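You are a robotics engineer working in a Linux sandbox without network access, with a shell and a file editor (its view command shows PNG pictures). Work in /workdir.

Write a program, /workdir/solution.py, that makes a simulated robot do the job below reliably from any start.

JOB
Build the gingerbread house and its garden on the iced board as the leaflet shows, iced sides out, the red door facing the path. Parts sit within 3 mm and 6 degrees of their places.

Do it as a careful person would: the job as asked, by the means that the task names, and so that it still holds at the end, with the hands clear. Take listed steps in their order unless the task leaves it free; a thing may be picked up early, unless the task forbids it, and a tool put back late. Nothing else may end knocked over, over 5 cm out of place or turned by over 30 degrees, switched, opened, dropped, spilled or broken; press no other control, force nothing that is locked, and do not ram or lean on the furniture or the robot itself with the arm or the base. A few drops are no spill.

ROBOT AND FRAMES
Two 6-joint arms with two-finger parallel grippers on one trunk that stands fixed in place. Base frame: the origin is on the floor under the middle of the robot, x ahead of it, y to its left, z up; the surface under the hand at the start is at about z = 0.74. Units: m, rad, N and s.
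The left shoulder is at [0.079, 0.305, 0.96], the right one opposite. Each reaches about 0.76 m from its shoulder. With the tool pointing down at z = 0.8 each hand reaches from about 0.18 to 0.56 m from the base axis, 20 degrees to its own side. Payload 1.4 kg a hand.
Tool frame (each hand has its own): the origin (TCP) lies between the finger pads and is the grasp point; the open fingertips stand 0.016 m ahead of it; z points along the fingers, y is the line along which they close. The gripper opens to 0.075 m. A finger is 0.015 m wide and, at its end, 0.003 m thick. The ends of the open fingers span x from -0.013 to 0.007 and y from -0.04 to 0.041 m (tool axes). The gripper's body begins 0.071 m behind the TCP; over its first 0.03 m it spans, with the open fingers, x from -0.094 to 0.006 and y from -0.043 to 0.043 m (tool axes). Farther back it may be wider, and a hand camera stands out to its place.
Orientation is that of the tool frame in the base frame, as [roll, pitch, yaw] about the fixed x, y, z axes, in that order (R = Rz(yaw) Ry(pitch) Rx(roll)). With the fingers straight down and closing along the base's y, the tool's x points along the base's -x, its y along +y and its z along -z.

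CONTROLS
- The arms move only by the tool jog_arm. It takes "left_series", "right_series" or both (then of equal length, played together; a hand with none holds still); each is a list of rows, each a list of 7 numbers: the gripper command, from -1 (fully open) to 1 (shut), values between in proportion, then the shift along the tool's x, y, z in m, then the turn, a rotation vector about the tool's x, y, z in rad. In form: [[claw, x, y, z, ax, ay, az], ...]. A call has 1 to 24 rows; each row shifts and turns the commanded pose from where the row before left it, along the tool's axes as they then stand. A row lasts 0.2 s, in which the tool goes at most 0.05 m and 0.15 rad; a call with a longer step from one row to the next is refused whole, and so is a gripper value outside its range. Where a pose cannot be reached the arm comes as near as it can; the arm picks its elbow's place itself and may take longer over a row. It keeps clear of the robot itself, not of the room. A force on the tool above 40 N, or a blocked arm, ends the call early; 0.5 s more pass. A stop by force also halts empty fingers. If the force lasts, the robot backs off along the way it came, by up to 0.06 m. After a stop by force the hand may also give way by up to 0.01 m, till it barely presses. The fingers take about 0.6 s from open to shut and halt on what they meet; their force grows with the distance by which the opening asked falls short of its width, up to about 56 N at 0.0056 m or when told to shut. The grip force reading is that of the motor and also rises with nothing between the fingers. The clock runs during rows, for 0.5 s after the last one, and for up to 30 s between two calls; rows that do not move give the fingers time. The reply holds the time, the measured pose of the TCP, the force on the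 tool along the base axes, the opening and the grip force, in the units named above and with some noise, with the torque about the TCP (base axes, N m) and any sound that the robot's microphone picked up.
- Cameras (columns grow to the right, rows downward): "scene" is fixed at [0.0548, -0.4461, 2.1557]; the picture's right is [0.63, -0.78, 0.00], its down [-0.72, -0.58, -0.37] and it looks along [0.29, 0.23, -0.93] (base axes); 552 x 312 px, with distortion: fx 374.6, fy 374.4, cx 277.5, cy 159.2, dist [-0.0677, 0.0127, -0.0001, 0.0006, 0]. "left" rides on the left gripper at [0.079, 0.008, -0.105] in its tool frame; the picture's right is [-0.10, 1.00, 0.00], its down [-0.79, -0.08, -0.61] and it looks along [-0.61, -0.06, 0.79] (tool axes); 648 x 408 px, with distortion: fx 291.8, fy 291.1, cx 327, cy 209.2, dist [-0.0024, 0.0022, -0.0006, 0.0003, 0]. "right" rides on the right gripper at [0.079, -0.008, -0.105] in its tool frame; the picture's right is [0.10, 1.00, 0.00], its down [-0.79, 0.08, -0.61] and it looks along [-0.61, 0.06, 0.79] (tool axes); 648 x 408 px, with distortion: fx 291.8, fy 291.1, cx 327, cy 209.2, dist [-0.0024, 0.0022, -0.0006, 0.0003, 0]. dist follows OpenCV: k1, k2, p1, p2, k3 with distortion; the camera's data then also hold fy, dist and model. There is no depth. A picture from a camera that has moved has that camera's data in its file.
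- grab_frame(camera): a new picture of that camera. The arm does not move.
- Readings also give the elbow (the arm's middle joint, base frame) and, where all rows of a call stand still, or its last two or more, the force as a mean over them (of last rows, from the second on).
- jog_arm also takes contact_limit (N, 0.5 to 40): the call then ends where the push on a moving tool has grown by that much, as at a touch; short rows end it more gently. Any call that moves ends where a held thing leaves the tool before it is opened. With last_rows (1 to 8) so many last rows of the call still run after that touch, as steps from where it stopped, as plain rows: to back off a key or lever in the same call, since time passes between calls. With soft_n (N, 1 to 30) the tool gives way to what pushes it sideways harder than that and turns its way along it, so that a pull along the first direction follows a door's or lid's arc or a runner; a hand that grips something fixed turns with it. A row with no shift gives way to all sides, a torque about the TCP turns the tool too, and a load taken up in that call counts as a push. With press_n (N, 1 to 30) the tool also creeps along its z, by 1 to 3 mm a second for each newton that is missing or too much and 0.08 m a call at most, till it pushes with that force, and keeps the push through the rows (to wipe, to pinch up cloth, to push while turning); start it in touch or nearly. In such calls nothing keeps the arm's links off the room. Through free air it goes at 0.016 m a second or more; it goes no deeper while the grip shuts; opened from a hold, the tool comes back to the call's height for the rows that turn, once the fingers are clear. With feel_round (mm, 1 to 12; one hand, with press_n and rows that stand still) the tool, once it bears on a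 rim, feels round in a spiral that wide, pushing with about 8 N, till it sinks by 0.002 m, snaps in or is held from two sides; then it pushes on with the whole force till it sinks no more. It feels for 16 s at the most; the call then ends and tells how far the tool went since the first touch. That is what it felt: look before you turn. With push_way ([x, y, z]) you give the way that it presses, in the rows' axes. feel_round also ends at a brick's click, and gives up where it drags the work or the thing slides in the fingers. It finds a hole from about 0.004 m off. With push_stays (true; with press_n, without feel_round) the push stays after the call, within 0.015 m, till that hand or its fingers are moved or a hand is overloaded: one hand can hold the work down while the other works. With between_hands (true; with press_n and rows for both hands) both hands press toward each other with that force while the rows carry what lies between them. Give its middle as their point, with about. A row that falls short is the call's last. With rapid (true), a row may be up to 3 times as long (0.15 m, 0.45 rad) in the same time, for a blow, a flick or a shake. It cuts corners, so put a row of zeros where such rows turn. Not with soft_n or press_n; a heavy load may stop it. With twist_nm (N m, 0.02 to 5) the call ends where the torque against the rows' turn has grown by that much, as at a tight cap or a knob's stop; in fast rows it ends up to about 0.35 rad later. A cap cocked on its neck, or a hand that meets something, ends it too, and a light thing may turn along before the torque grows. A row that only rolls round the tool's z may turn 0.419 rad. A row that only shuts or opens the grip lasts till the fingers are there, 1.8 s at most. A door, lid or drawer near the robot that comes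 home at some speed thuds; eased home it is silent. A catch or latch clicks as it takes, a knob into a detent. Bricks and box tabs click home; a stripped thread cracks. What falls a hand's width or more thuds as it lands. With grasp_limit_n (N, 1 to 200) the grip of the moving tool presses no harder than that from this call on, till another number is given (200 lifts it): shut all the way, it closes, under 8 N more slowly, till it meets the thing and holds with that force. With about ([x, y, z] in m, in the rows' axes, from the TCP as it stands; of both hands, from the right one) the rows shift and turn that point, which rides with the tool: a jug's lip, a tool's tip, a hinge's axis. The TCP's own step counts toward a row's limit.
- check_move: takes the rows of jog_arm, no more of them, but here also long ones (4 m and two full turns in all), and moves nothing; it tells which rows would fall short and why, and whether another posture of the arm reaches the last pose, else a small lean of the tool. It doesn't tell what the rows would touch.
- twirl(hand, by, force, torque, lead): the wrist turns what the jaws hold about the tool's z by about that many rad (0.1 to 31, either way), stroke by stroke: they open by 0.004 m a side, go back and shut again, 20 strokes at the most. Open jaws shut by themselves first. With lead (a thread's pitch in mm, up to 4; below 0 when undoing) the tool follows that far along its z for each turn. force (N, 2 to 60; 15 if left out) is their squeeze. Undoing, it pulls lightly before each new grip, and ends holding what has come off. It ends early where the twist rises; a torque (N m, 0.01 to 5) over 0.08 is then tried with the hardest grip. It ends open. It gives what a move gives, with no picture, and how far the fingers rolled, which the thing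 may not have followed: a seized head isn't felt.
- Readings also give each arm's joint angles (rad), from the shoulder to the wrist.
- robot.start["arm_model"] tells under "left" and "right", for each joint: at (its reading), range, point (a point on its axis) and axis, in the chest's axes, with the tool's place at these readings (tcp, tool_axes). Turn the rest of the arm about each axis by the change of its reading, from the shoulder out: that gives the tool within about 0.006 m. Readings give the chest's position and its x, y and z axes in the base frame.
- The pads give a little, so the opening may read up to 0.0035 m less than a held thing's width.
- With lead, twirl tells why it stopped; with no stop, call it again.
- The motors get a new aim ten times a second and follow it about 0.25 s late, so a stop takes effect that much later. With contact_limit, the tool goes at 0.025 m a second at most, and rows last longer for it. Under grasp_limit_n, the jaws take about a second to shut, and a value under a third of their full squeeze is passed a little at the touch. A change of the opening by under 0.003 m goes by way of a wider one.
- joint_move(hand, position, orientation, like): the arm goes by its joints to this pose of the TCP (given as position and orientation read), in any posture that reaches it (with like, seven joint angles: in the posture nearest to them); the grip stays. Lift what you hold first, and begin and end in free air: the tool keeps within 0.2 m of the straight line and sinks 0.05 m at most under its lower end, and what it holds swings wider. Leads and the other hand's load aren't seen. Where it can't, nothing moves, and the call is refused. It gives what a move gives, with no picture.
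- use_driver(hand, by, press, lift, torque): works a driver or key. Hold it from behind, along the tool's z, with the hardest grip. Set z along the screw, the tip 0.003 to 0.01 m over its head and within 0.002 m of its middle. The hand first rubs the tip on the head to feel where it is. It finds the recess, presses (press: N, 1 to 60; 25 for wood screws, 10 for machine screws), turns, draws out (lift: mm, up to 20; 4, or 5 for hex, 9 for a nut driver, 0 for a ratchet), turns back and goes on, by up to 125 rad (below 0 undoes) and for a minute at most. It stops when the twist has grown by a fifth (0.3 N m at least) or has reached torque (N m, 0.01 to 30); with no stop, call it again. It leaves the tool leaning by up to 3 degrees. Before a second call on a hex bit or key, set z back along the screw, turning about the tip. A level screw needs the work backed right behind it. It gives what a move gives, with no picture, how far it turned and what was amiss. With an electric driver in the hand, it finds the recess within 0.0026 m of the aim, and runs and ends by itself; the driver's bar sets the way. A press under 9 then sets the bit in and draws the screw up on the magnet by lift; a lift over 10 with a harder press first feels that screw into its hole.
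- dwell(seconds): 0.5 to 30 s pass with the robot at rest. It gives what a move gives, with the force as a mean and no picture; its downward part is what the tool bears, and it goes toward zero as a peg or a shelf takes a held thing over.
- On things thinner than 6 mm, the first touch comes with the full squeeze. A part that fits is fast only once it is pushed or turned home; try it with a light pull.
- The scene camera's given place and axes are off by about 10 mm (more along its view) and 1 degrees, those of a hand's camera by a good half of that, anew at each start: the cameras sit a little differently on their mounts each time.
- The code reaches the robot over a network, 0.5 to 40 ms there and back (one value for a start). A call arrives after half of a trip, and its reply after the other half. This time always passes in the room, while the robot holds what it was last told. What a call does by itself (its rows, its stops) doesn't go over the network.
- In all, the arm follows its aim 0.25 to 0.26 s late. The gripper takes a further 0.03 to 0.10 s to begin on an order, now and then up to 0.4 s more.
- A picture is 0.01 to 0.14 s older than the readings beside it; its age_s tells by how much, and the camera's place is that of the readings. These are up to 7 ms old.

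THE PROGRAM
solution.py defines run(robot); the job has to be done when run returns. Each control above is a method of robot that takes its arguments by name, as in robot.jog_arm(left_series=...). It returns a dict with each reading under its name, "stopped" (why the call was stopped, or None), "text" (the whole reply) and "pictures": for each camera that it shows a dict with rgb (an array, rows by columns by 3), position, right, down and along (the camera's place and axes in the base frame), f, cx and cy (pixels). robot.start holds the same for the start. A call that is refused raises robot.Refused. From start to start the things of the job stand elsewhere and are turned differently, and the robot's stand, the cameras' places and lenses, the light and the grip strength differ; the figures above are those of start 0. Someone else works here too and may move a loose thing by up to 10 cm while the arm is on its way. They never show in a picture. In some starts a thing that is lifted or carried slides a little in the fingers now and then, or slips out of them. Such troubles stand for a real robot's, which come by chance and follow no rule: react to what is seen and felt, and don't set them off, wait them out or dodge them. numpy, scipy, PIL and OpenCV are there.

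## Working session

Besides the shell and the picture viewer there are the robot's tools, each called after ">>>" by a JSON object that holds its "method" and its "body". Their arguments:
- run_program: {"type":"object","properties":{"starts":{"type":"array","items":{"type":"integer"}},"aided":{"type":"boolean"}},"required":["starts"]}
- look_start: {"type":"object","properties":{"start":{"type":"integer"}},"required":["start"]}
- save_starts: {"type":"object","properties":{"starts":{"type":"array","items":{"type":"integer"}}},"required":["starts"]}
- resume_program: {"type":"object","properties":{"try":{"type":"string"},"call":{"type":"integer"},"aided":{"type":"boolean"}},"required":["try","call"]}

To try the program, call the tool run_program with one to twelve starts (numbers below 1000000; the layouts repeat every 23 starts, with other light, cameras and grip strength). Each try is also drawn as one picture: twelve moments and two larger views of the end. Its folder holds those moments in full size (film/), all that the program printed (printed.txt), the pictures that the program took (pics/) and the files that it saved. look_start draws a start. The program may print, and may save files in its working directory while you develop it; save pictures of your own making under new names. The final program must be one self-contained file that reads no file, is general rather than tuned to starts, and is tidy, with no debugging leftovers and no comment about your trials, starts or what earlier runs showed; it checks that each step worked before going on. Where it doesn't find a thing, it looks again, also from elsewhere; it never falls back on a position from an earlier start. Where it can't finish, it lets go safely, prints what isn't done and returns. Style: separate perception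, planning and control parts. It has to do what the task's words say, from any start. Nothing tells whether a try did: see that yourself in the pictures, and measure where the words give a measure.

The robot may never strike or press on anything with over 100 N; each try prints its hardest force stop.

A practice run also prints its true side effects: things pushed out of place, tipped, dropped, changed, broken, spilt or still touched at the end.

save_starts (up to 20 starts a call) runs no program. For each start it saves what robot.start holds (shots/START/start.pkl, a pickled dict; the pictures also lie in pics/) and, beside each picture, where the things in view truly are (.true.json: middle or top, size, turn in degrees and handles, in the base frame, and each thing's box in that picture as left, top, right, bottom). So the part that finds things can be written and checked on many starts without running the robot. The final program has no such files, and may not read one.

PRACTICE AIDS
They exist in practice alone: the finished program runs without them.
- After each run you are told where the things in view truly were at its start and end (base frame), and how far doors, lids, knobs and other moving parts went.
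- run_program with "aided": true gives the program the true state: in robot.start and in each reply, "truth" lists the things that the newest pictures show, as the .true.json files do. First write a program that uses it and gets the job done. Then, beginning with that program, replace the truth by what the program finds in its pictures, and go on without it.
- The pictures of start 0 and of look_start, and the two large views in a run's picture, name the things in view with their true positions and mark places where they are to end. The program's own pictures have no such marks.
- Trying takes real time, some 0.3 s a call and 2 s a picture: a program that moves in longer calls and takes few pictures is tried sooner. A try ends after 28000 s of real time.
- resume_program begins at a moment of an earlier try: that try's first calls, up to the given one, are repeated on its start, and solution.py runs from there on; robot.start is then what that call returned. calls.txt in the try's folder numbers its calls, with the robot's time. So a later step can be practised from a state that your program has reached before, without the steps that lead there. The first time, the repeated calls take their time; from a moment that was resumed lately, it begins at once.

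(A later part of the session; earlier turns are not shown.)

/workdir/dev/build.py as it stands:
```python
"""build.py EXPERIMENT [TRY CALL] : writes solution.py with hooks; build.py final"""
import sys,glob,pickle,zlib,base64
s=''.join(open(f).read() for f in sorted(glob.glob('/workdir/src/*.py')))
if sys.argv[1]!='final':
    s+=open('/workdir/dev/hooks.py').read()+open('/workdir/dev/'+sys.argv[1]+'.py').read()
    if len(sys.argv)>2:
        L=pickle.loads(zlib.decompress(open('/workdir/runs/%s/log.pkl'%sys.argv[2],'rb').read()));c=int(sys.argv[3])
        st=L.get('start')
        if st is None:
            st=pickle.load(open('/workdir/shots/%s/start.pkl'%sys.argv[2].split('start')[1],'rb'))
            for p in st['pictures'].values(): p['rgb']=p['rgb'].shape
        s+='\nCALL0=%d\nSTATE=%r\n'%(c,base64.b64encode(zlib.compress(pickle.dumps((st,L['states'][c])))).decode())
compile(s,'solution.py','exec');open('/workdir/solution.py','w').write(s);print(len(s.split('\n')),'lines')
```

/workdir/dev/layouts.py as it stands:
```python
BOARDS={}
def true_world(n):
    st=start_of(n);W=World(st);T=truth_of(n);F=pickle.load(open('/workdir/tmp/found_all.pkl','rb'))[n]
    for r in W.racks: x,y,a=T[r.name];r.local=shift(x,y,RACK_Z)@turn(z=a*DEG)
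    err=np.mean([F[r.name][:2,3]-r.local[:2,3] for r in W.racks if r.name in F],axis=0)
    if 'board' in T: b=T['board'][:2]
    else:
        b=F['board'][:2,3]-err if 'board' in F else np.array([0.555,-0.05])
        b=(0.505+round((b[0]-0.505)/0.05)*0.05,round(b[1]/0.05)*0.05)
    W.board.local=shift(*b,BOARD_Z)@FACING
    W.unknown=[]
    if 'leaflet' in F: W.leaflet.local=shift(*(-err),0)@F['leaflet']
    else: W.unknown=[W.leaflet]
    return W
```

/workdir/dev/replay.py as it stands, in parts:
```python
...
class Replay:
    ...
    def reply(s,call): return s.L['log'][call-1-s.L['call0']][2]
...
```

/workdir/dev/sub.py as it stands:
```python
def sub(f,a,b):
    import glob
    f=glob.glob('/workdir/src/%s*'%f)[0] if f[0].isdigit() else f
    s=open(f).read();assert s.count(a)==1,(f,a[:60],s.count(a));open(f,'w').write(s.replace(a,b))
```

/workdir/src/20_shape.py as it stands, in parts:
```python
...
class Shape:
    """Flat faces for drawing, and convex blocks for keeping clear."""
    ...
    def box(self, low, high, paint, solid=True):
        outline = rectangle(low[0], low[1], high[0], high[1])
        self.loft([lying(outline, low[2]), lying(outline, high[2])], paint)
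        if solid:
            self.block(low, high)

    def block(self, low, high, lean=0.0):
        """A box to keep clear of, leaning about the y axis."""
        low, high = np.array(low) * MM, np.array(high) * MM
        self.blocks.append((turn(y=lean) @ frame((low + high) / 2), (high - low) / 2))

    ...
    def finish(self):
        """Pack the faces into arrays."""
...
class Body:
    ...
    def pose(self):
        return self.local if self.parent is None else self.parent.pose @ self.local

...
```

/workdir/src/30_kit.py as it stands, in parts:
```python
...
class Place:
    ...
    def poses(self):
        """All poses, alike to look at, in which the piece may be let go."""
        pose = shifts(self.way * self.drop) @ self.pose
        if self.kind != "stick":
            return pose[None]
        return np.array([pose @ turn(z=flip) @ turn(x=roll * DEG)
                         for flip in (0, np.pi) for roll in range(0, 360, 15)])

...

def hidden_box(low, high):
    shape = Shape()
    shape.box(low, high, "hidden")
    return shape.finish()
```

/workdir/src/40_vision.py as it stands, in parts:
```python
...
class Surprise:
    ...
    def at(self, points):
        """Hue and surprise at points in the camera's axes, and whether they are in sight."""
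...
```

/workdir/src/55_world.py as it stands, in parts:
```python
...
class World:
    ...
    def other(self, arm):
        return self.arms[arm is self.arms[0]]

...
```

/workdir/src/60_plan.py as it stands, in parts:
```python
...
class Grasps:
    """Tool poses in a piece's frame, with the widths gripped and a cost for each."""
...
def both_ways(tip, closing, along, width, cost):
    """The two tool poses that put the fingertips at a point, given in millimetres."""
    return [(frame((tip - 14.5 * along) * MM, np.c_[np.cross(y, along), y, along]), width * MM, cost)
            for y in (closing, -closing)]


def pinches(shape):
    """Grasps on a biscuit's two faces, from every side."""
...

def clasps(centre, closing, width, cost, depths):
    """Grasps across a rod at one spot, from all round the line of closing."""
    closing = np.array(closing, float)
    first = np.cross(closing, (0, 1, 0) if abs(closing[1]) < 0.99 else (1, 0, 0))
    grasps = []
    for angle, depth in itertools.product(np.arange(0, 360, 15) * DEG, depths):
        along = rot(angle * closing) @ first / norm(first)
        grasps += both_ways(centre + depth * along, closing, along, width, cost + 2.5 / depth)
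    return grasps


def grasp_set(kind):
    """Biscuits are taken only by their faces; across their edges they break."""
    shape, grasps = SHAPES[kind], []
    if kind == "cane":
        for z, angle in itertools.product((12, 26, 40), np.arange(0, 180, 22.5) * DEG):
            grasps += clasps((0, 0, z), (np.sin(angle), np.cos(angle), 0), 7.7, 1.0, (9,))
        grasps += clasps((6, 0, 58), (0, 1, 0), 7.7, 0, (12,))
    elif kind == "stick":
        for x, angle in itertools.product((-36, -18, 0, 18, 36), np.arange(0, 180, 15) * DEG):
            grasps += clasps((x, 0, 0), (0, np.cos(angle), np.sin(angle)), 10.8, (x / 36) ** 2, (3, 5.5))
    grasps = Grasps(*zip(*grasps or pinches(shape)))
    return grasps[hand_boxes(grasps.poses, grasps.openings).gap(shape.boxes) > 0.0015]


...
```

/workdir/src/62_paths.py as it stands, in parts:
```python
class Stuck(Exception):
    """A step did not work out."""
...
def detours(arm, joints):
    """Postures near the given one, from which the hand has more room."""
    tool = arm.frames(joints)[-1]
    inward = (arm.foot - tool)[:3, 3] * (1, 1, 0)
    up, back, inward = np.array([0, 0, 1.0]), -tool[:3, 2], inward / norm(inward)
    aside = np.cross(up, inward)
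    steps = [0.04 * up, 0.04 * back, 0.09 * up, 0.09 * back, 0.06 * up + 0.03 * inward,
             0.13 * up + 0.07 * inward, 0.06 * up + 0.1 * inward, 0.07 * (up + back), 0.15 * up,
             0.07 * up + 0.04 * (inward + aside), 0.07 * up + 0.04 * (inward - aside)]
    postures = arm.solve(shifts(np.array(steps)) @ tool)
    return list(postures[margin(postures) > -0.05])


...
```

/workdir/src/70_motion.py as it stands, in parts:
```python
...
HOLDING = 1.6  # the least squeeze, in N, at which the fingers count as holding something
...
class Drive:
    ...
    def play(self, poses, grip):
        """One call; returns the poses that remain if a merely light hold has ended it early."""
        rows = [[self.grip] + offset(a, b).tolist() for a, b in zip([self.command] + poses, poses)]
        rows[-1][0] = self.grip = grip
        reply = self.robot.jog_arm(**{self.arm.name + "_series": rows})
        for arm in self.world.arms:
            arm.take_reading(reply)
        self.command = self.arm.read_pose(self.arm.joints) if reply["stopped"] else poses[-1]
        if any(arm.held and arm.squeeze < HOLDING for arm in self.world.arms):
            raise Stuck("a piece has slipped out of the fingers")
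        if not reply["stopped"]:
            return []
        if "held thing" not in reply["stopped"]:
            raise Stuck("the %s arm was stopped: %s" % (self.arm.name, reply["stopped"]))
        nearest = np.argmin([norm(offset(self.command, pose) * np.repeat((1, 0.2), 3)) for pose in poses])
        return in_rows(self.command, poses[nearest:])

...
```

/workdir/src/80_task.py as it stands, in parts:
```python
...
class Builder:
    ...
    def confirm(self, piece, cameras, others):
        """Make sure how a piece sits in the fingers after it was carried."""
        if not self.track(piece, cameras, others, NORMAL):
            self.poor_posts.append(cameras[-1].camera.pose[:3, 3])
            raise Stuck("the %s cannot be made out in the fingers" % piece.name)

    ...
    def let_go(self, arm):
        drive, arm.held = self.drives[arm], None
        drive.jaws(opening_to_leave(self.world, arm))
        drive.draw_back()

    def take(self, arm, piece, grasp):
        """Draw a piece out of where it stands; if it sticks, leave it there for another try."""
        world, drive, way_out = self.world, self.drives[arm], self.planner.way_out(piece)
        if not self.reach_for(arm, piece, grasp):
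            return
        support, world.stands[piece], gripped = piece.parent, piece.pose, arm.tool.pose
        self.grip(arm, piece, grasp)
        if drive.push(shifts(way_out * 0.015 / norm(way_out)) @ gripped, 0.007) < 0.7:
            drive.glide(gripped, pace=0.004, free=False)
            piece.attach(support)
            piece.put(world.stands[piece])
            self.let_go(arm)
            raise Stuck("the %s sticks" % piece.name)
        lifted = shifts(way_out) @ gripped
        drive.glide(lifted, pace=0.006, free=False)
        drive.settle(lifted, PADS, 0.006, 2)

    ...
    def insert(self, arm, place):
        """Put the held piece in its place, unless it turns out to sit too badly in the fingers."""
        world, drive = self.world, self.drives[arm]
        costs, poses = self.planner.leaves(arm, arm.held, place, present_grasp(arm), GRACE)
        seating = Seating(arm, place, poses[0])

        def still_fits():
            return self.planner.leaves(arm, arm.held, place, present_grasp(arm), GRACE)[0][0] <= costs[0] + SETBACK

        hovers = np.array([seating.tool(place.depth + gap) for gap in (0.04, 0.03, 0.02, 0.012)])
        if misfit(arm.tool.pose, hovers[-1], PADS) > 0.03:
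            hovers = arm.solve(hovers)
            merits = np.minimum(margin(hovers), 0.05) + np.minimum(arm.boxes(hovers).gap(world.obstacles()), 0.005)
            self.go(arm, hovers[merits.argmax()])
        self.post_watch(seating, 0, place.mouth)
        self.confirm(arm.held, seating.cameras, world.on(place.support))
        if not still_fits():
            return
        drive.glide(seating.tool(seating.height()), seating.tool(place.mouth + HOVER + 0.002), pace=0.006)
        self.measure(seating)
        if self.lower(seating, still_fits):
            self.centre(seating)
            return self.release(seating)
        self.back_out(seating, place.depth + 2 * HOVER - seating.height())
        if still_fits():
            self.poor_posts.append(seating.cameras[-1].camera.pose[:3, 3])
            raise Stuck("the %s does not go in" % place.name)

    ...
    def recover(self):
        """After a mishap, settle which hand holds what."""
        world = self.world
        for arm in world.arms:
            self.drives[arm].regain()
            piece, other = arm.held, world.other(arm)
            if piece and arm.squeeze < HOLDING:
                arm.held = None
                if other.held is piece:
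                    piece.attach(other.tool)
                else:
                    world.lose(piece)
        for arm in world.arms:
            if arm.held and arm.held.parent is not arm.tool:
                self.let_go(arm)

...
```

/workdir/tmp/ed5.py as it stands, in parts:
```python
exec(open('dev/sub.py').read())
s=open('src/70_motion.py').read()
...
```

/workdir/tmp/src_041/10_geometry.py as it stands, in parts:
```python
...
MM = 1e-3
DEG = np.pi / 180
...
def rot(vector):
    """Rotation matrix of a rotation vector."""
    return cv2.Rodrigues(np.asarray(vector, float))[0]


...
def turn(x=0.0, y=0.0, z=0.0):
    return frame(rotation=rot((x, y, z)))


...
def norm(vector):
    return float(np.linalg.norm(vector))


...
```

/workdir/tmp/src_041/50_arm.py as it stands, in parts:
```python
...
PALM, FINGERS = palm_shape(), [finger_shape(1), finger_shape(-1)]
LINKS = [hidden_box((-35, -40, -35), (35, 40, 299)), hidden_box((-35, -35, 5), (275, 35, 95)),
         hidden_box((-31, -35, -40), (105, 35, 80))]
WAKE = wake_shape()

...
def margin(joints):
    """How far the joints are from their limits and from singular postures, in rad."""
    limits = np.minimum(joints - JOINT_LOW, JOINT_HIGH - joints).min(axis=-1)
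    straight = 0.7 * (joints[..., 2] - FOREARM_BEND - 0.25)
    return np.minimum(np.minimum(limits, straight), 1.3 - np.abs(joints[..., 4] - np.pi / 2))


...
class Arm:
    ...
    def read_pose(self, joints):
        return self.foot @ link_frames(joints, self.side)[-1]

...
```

```bash
cd /workdir && cat dev/sub.py && cat > tmp/ed6.py <<'E'
exec(open('dev/sub.py').read())
sub('60','''def clasps(centre, closing, width, cost, depths):
    """Grasps across a rod at one spot, from all round the line of closing."""
    closing = np.array(closing, float)
    first = np.cross(closing, (0, 1, 0) if abs(closing[1]) < 0.99 else (1, 0, 0))
    grasps = []
    for angle, depth in itertools.product(np.arange(0, 360, 15) * DEG, depths):
        along = rot(angle * closing) @ first / norm(first)
        grasps += both_ways(centre + depth * along, closing, along, width, cost + 2.5 / depth)
    return grasps
''','''def clasps(centre, closing, depth, cost):
    """Grasps across a cane at one spot, from all round the level line of closing."""
    ways = [rot(angle * DEG * np.array(closing)) @ (0, 0, 1) for angle in range(0, 360, 15)]
    return [grasp for along in ways for grasp in both_ways(centre + depth * along, np.array(closing), along, 7.7, cost)]


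def nips():
    """Grasps across the stick, with the leading corner of the fingertips a little past its axis."""
    return [(turn(x=roll * DEG) @ at(x, 0, past, yaw) @ turn(y=-tilt * DEG) @ at(-7 * np.sign(tilt) - 1.5, 0, -14.5),
             10.8 * MM, (x / 36) ** 2 + 2.5 / past + (tilt / 90) ** 2)
            for x, roll, yaw, tilt, past in itertools.product(
                (-30, -15, 0, 15, 30), range(0, 360, 15), (0, 180), range(-45, 76, 15), (4, 6.5))]
''')
sub('60','''        for z, angle in itertools.product((12, 26, 40), np.arange(0, 180, 22.5) * DEG):
            grasps += clasps((0, 0, z), (np.sin(angle), np.cos(angle), 0), 7.7, 1.0, (9,))
        grasps += clasps((6, 0, 58), (0, 1, 0), 7.7, 0, (12,))
    elif kind == "stick":
        for x, angle in itertools.product((-36, -18, 0, 18, 36), np.arange(0, 180, 15) * DEG):
            grasps += clasps((x, 0, 0), (0, np.cos(angle), np.sin(angle)), 10.8, (x / 36) ** 2, (3, 5.5))
    grasps = Grasps(*zip(*grasps or pinches(shape)))
''','''        for z, angle in itertools.product((12, 26, 40), np.arange(0, 180, 22.5) * DEG):
            grasps += clasps((0, 0, z), (np.sin(angle), np.cos(angle), 0.0), 9, 1.3)
        grasps += clasps((6, 0, 58), (0.0, 1.0, 0.0), 12, 0.2)
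    grasps = Grasps(*zip(*grasps or (nips() if kind == "stick" else pinches(shape))))
''')
sub('50','''LINKS = [hidden_box((-35, -40, -35), (35, 40, 299)), hidden_box((-35, -35, 5), (275, 35, 95)),
         hidden_box((-31, -35, -40), (105, 35, 80))]
''','''LINKS = link_shapes()
''')
sub('30','''def hidden_box(low, high):
    shape = Shape()
    shape.box(low, high, "hidden")
    return shape.finish()''','''def link_shapes():
    """Upper arm, forearm and wrist; the robot wants extra room round the elbow."""
    upper, fore, wrist = Shape(), Shape(), Shape()
    upper.box((-35, -40, -35), (35, 40, 299), "hidden")
    fore.box((-35, -35, 5), (275, 35, 95), "hidden")
    fore.block((-75, -75, -50), (75, 75, 135))
    wrist.box((-31, -35, -40), (105, 35, 80), "hidden")
    return [shape.finish() for shape in (upper, fore, wrist)]''')
sub('70','''        self.command = self.arm.read_pose(self.arm.joints) if reply["stopped"] else poses[-1]
        if any(arm.held and arm.squeeze < HOLDING for arm in self.world.arms):
            raise Stuck("a piece has slipped out of the fingers")
''','''        cut_short = "out of reach" in reply["text"]
        self.command = self.arm.read_pose(self.arm.joints) if reply["stopped"] or cut_short else poses[-1]
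        if any(arm.held and arm.squeeze < HOLDING for arm in self.world.arms):
            raise Stuck("a piece has slipped out of the fingers")
        if cut_short:
            raise Stuck("the %s arm cannot get there" % self.arm.name)
''')
sub('80','''            self.poor_posts.append(cameras[-1].camera.pose[:3, 3])
''','')
sub('80','''            self.poor_posts.append(seating.cameras[-1].camera.pose[:3, 3])
''','')
sub('80','''        """After a mishap, settle which hand holds what."""''','''        """After a mishap, settle which hand holds what; the free one is to watch from elsewhere."""''')
sub('80','''                self.let_go(arm)

    def held''','''                self.let_go(arm)
            elif arm.held:
                self.poor_posts.append(world.other(arm).camera.pose[:3, 3])

    def held''')
sub('62','return list(postures[margin(postures) > -0.05])','return list(postures[margin(postures) > min(margin(joints) - 0.02, 0.03)])')
E
python3 tmp/ed6.py && grep -n "def box" -A12 src/20_shape.py | head -40 && python3 tmp/s1.py 3 7 11 19 2 | cut -c1-170
```

```text
def sub(f,a,b):
    import glob
    f=glob.glob('/workdir/src/%s*'%f)[0] if f[0].isdigit() else f
    s=open(f).read();assert s.count(a)==1,(f,a[:60],s.count(a));open(f,'w').write(s.replace(a,b))
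89:    def box(self, low, high, paint, solid=True):
90-        outline = rectangle(low[0], low[1], high[0], high[1])
91-        self.loft([lying(outline, low[2]), lying(outline, high[2])], paint)
92-        if solid:
93-            self.block(low, high)
94-
95-    def block(self, low, high, lean=0.0):
96-        """A box to keep clear of, leaning about the y axis."""
97-        low, high = np.array(low) * MM, np.array(high) * MM
98-        self.blocks.append((turn(y=lean) @ frame((low + high) / 2), (high - low) / 2))
99-
100-    def panel(self, outline, holes=()):
101-        """A biscuit that stands in the x-z plane; its iced side faces -y."""
--
195:    def boxes(self):
196-        return self.shape.boxes.at(self.pose)
197-
198-    @contextlib.contextmanager
199-    def supposed(self, pose):
200-        """For a while, the body counts as being at this pose."""
201-        before = self.local
202-        self.put(pose)
203-        try:
204-            yield
205-        finally:
206-            self.local = before
207-
3 [0.555 0.   ] stick [ 0.619 -0.292] -73.0 4320
  left (x-6 dep2.0 tilt-45 c1.5) z [ 0.71 -0.   -0.71] y [ 0.  1. -0.] m [0.3  0.39 0.28] [(5.9, 'roof')] [0.6 0.9 0.9 0.6 2.  0.4]
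  left (x6 dep2.0 tilt45 c1.5) z [ 0.71 -0.   -0.71] y [-0.  1. -0.] m [0.3  0.39 0.28] [(5.9, 'roof')] [0.6 0.9 0.9 0.6 2.  0.4]
  left (x-4 dep3.4 tilt-60 c1.5) z [ 0.87 -0.   -0.5 ] y [0. 1. 0.] m [0.63 0.71 0.63] [(6.0, 'roof')] [0.6 0.8 1.4 0.  2.1 0.4]
  left (x4 dep3.4 tilt60 c1.5) z [ 0.87  0.   -0.5 ] y [-0.  1.  0.] m [0.63 0.71 0.63] [(6.0, 'roof')] [0.6 0.8 1.4 0.  2.1 0.4]
  take left [] direct inf
  right (x-6 dep2.0 tilt-45 c1.5) z [ 0.71  0.   -0.71] y [0. 1. 0.] m [0.3  0.39 0.28] [(5.9, 'roof')] [0.6 0.9 0.9 0.6 2.  0.4]
  right (x6 dep2.0 tilt45 c1.5) z [ 0.71 -0.   -0.71] y [-0.  1. -0.] m [0.3  0.39 0.28] [(5.9, 'roof')] [0.6 0.9 0.9 0.6 2.  0.4]
  right (x4 dep3.4 tilt60 c1.5) z [ 0.87  0.   -0.5 ] y [-0.  1.  0.] m [0.63 0.71 0.63] [(6.0, 'roof')] [0.6 0.8 1.4 0.  2.1 0.4]
  right (x-4 dep3.4 tilt-60 c1.5) z [ 0.87  0.   -0.5 ] y [0. 1. 0.] m [0.63 0.71 0.63] [(6.0, 'roof')] [0.6 0.8 1.4 0.  2.1 0.4]
  take right ['(x-8 dep2.2 tilt30 c3.2)', '(x7 dep1.8 tilt-15 c3.8)', '(x-22 dep4.3 tilt15 c3.6)'] direct 4.8
7 [0.555 0.05 ] stick [ 0.498 -0.231] -66.0 4320
  left (x6 dep2.0 tilt45 c1.4) z [ 0.71  0.   -0.71] y [-0.  1.  0.] m [0.48 0.56 0.47] [(5.9, 'roof')] [0.5 0.8 1.2 0.4 1.9 0.4]
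  left (x-6 dep2.0 tilt-45 c1.4) z [ 0.71  0.   -0.71] y [0. 1. 0.] m [0.48 0.56 0.47] [(5.9, 'roof')] [0.5 0.8 1.2 0.4 1.9 0.4]
  left (x-4 dep3.4 tilt-60 c1.5) z [ 0.87 -0.   -0.5 ] y [ 0.  1. -0.] m [0.77 0.78 0.76] [(6.0, 'roof')] [ 0.6  0.7  1.6 -0.1  2.   0.3]
  left (x4 dep3.4 tilt60 c1.5) z [ 0.87  0.   -0.5 ] y [-0.  1. -0.] m [0.77 0.78 0.76] [(6.0, 'roof')] [ 0.6  0.7  1.6 -0.1  2.   0.3]
  take left ['(x-24 dep2.0 tilt45 c8.0)'] direct 8.4
  right (x-4 dep3.4 tilt-60 c1.5) z [ 0.87 -0.   -0.5 ] y [ 0.  1. -0.] m [0.46 0.58 0.45] [(6.0, 'roof')] [0.7 0.9 1.1 0.2 2.2 0.4]
  right (x4 dep3.4 tilt60 c1.5) z [ 0.87  0.   -0.5 ] y [-0.  1.  0.] m [0.46 0.58 0.45] [(6.0, 'roof')] [0.7 0.9 1.1 0.2 2.2 0.4]
  right (x11 dep3.4 tilt-60 c1.7) z [ 0.87 -0.   -0.5 ] y [ 0.  1. -0.] m [0.52 0.62 0.51] [(6.0, 'roof')] [0.7 0.9 1.2 0.1 2.2 0.4]
  right (x-11 dep3.4 tilt60 c1.7) z [ 0.87 -0.   -0.5 ] y [-0.  1. -0.] m [0.52 0.62 0.51] [(6.0, 'roof')] [0.7 0.9 1.2 0.1 2.2 0.4]
  take right ['(x2 dep6.5 tilt0 c0.7)', '(x-2 dep6.5 tilt0 c0.7)', '(x7 dep2.3 tilt30 c0.8)'] direct 2.4
11 [0.505 0.05 ] stick [ 0.546 -0.267] -81.0 4320
  left (x7 dep0.2 tilt30 c1.3) z [ 0.5  -0.   -0.87] y [-0.  1. -0.] m [0.35 0.36 0.33] [(5.8, 'roof')] [0.5 0.8 1.  0.8 1.8 0.5]
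  left (x7 dep0.3 tilt30 c1.3) z [ 0.5  -0.   -0.87] y [-0.  1. -0.] m [0.35 0.36 0.33] [(5.8, 'roof')] [0.5 0.8 1.  0.8 1.8 0.5]
  left (x-7 dep0.2 tilt-30 c1.3) z [ 0.5   0.   -0.87] y [0. 1. 0.] m [0.35 0.36 0.33] [(5.8, 'roof')] [0.5 0.8 1.  0.8 1.8 0.5]
  left (x-7 dep0.3 tilt-30 c1.3) z [ 0.5   0.   -0.87] y [0. 1. 0.] m [0.35 0.36 0.33] [(5.8, 'roof')] [0.5 0.8 1.  0.8 1.8 0.5]
  take left [] direct inf
  right (x6 dep2.0 tilt45 c1.4) z [ 0.71  0.   -0.71] y [-0.  1.  0.] m [0.33 0.4  0.31] [(5.9, 'roof')] [0.7 0.9 1.  0.6 2.1 0.6]
  right (x-6 dep2.0 tilt-45 c1.4) z [ 0.71  0.   -0.71] y [0. 1. 0.] m [0.33 0.4  0.31] [(5.9, 'roof')] [0.7 0.9 1.  0.6 2.1 0.6]
  right (x-4 dep3.4 tilt-60 c1.5) z [ 0.87 -0.   -0.5 ] y [0. 1. 0.] m [0.64 0.6  0.63] [(6.0, 'roof')] [0.8 0.8 1.4 0.1 2.2 0.5]
  right (x4 dep3.4 tilt60 c1.5) z [ 0.87  0.   -0.5 ] y [-0.  1. -0.] m [0.64 0.6  0.63] [(6.0, 'roof')] [0.8 0.8 1.4 0.1 2.2 0.5]
  take right ['(x-2 dep6.5 tilt0 c0.7)', '(x8 dep4.3 tilt15 c0.8)', '(x-20 dep5.1 tilt-15 c1.0)'] direct 2.0
19 [ 0.555 -0.05 ] stick [ 0.574 -0.387] -94.0 4320
  left (x4 dep3.4 tilt60 c1.5) z [ 0.87  0.   -0.5 ] y [-0.  1.  0.] m [0.46 0.58 0.45] [(6.0, 'roof')] [0.7 0.9 1.1 0.2 2.2 0.4]
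  left (x-4 dep3.4 tilt-60 c1.5) z [ 0.87 -0.   -0.5 ] y [0. 1. 0.] m [0.46 0.58 0.45] [(6.0, 'roof')] [0.7 0.9 1.1 0.2 2.2 0.4]
  left (x-11 dep3.4 tilt60 c1.7) z [ 0.87 -0.   -0.5 ] y [-0.  1. -0.] m [0.52 0.62 0.51] [(6.0, 'roof')] [0.7 0.9 1.2 0.1 2.2 0.4]
  left (x11 dep3.4 tilt-60 c1.7) z [ 0.87 -0.   -0.5 ] y [ 0.  1. -0.] m [0.52 0.62 0.51] [(6.0, 'roof')] [0.7 0.9 1.2 0.1 2.2 0.4]
  take left [] direct inf
  right (x6 dep2.0 tilt45 c1.4) z [ 0.71 -0.   -0.71] y [-0.  1. -0.] m [0.48 0.56 0.47] [(5.9, 'roof')] [0.5 0.8 1.2 0.4 1.9 0.4]
  right (x-6 dep2.0 tilt-45 c1.4) z [ 0.71  0.   -0.71] y [0. 1. 0.] m [0.48 0.56 0.47] [(5.9, 'roof')] [0.5 0.8 1.2 0.4 1.9 0.4]
  right (x-4 dep3.4 tilt-60 c1.5) z [ 0.87 -0.   -0.5 ] y [ 0.  1. -0.] m [0.77 0.78 0.76] [(6.0, 'roof')] [ 0.6  0.7  1.6 -0.1  2.   0.3]
  right (x4 dep3.4 tilt60 c1.5) z [ 0.87 -0.   -0.5 ] y [-0.  1. -0.] m [0.77 0.78 0.76] [(6.0, 'roof')] [ 0.6  0.7  1.6 -0.1  2.   0.3]
  take right ['(x22 dep2.3 tilt30 c2.7)', '(x-2 dep6.5 tilt0 c3.1)', '(x-8 dep2.2 tilt30 c3.2)'] direct 4.5
2 [ 0.505 -0.1  ] stick [ 0.53  -0.442] -98.0 4320
  left (x4 dep3.4 tilt60 c1.6) z [ 0.87  0.   -0.5 ] y [-0.  1.  0.] m [0.43 0.53 0.42] [(6.0, 'roof')] [0.9 0.9 1.1 0.3 2.3 0.5]
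  left (x-4 dep3.4 tilt-60 c1.6) z [ 0.87 -0.   -0.5 ] y [ 0.  1. -0.] m [0.43 0.53 0.42] [(6.0, 'roof')] [0.9 0.9 1.1 0.3 2.3 0.5]
  left (x11 dep3.4 tilt-60 c1.7) z [ 0.87  0.   -0.5 ] y [0. 1. 0.] m [0.49 0.53 0.48] [(6.0, 'roof')] [0.9 0.9 1.2 0.2 2.3 0.5]
  left (x-11 dep3.4 tilt60 c1.7) z [ 0.87  0.   -0.5 ] y [-0.  1.  0.] m [0.49 0.53 0.48] [(6.0, 'roof')] [0.9 0.9 1.2 0.2 2.3 0.5]
  take left [] direct inf
  right (x7 dep0.2 tilt30 c1.3) z [ 0.5   0.   -0.87] y [-0.  1. -0.] m [0.5  0.51 0.48] [(5.8, 'roof')] [0.4 0.7 1.2 0.7 1.8 0.4]
  right (x-7 dep0.2 tilt-30 c1.3) z [ 0.5  -0.   -0.87] y [0. 1. 0.] m [0.5  0.51 0.48] [(5.8, 'roof')] [0.4 0.7 1.2 0.7 1.8 0.4]
  right (x7 dep0.3 tilt30 c1.3) z [ 0.5  -0.   -0.87] y [-0.  1. -0.] m [0.5  0.51 0.48] [(5.8, 'roof')] [0.4 0.7 1.2 0.7 1.8 0.4]
  right (x-7 dep0.3 tilt-30 c1.3) z [ 0.5   0.   -0.87] y [0. 1. 0.] m [0.5  0.51 0.48] [(5.8, 'roof')] [0.4 0.7 1.2 0.7 1.8 0.4]
  take right ['(x-2 dep6.5 tilt0 c0.7)', '(x8 dep4.3 tilt15 c0.8)', '(x-14 dep6.5 tilt0 c0.9)'] direct 1.5
```

```bash
cd /workdir && python3 tmp/k8.py 0 7 | cut -c1-200 && python3 dev/build.py x1 && cat dev/x1.py && sed -n 120,160p dev/hooks.py
```

```text
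   tow front gable panel rack [-18. -50.] 1.2 left [-23. -54.  10.] [-0.3  0.  -1. ]
   back 1.3 left [  0. -94.  -9.] [ 0.   0.3 -1. ]
 0 [ 0.505 -0.15 ] 11.4:rlr   8.5:lr/   6.5:r    12.8:lr    1.1:r     7.3:lr    1.5:r     1.6:r     0.7:r     0.4:r     0.2:r     1.6:r     1.5:r    23s
 7 [0.555 0.05 ]  2.6:l/    9.7:lrl   3.3:l    12.6:lr    2.1:l     6.9:lr    2.4:r    13.0:r3   10.7:rlr   0.2:l     0.8:r     2.0:l     2.6:r    11s
3054 lines

def main(B):
    if STATE: B.survey=lambda:None
    B.build();B.tidy_up()
VERBOSE=0
def _run(robot):
    global B
    if STATE:
        SPY.start,state=pickle.loads(zlib.decompress(base64.b64decode(STATE)));SPY.t=robot.start.get('time',0)
        for p in SPY.start['pictures'].values(): p['rgb']=np.zeros(p['rgb'],np.uint8)
    START=dict(SPY.start,pictures={c:dict(p,rgb=p['rgb'].shape) for c,p in SPY.start['pictures'].items()})
    B=Builder(SPY)
    if STATE: set_state(B,state)
    try: main(B)
    except Exception: print(traceback.format_exc())
    mark('end; pictures %d'%SPY.pics)
    print('MISSING',B.undone(),'cpu %.0f'%time.process_time())
    open('log.pkl','wb').write(zlib.compress(pickle.dumps(dict(log=SPY.log,fits=FITS,states=STATES,call0=CALL0,start=START))))
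_RL=Builder.release
def _rl(s,seating): _RL(s,seating);mark(seating.place.name)
Builder.release=_rl
```

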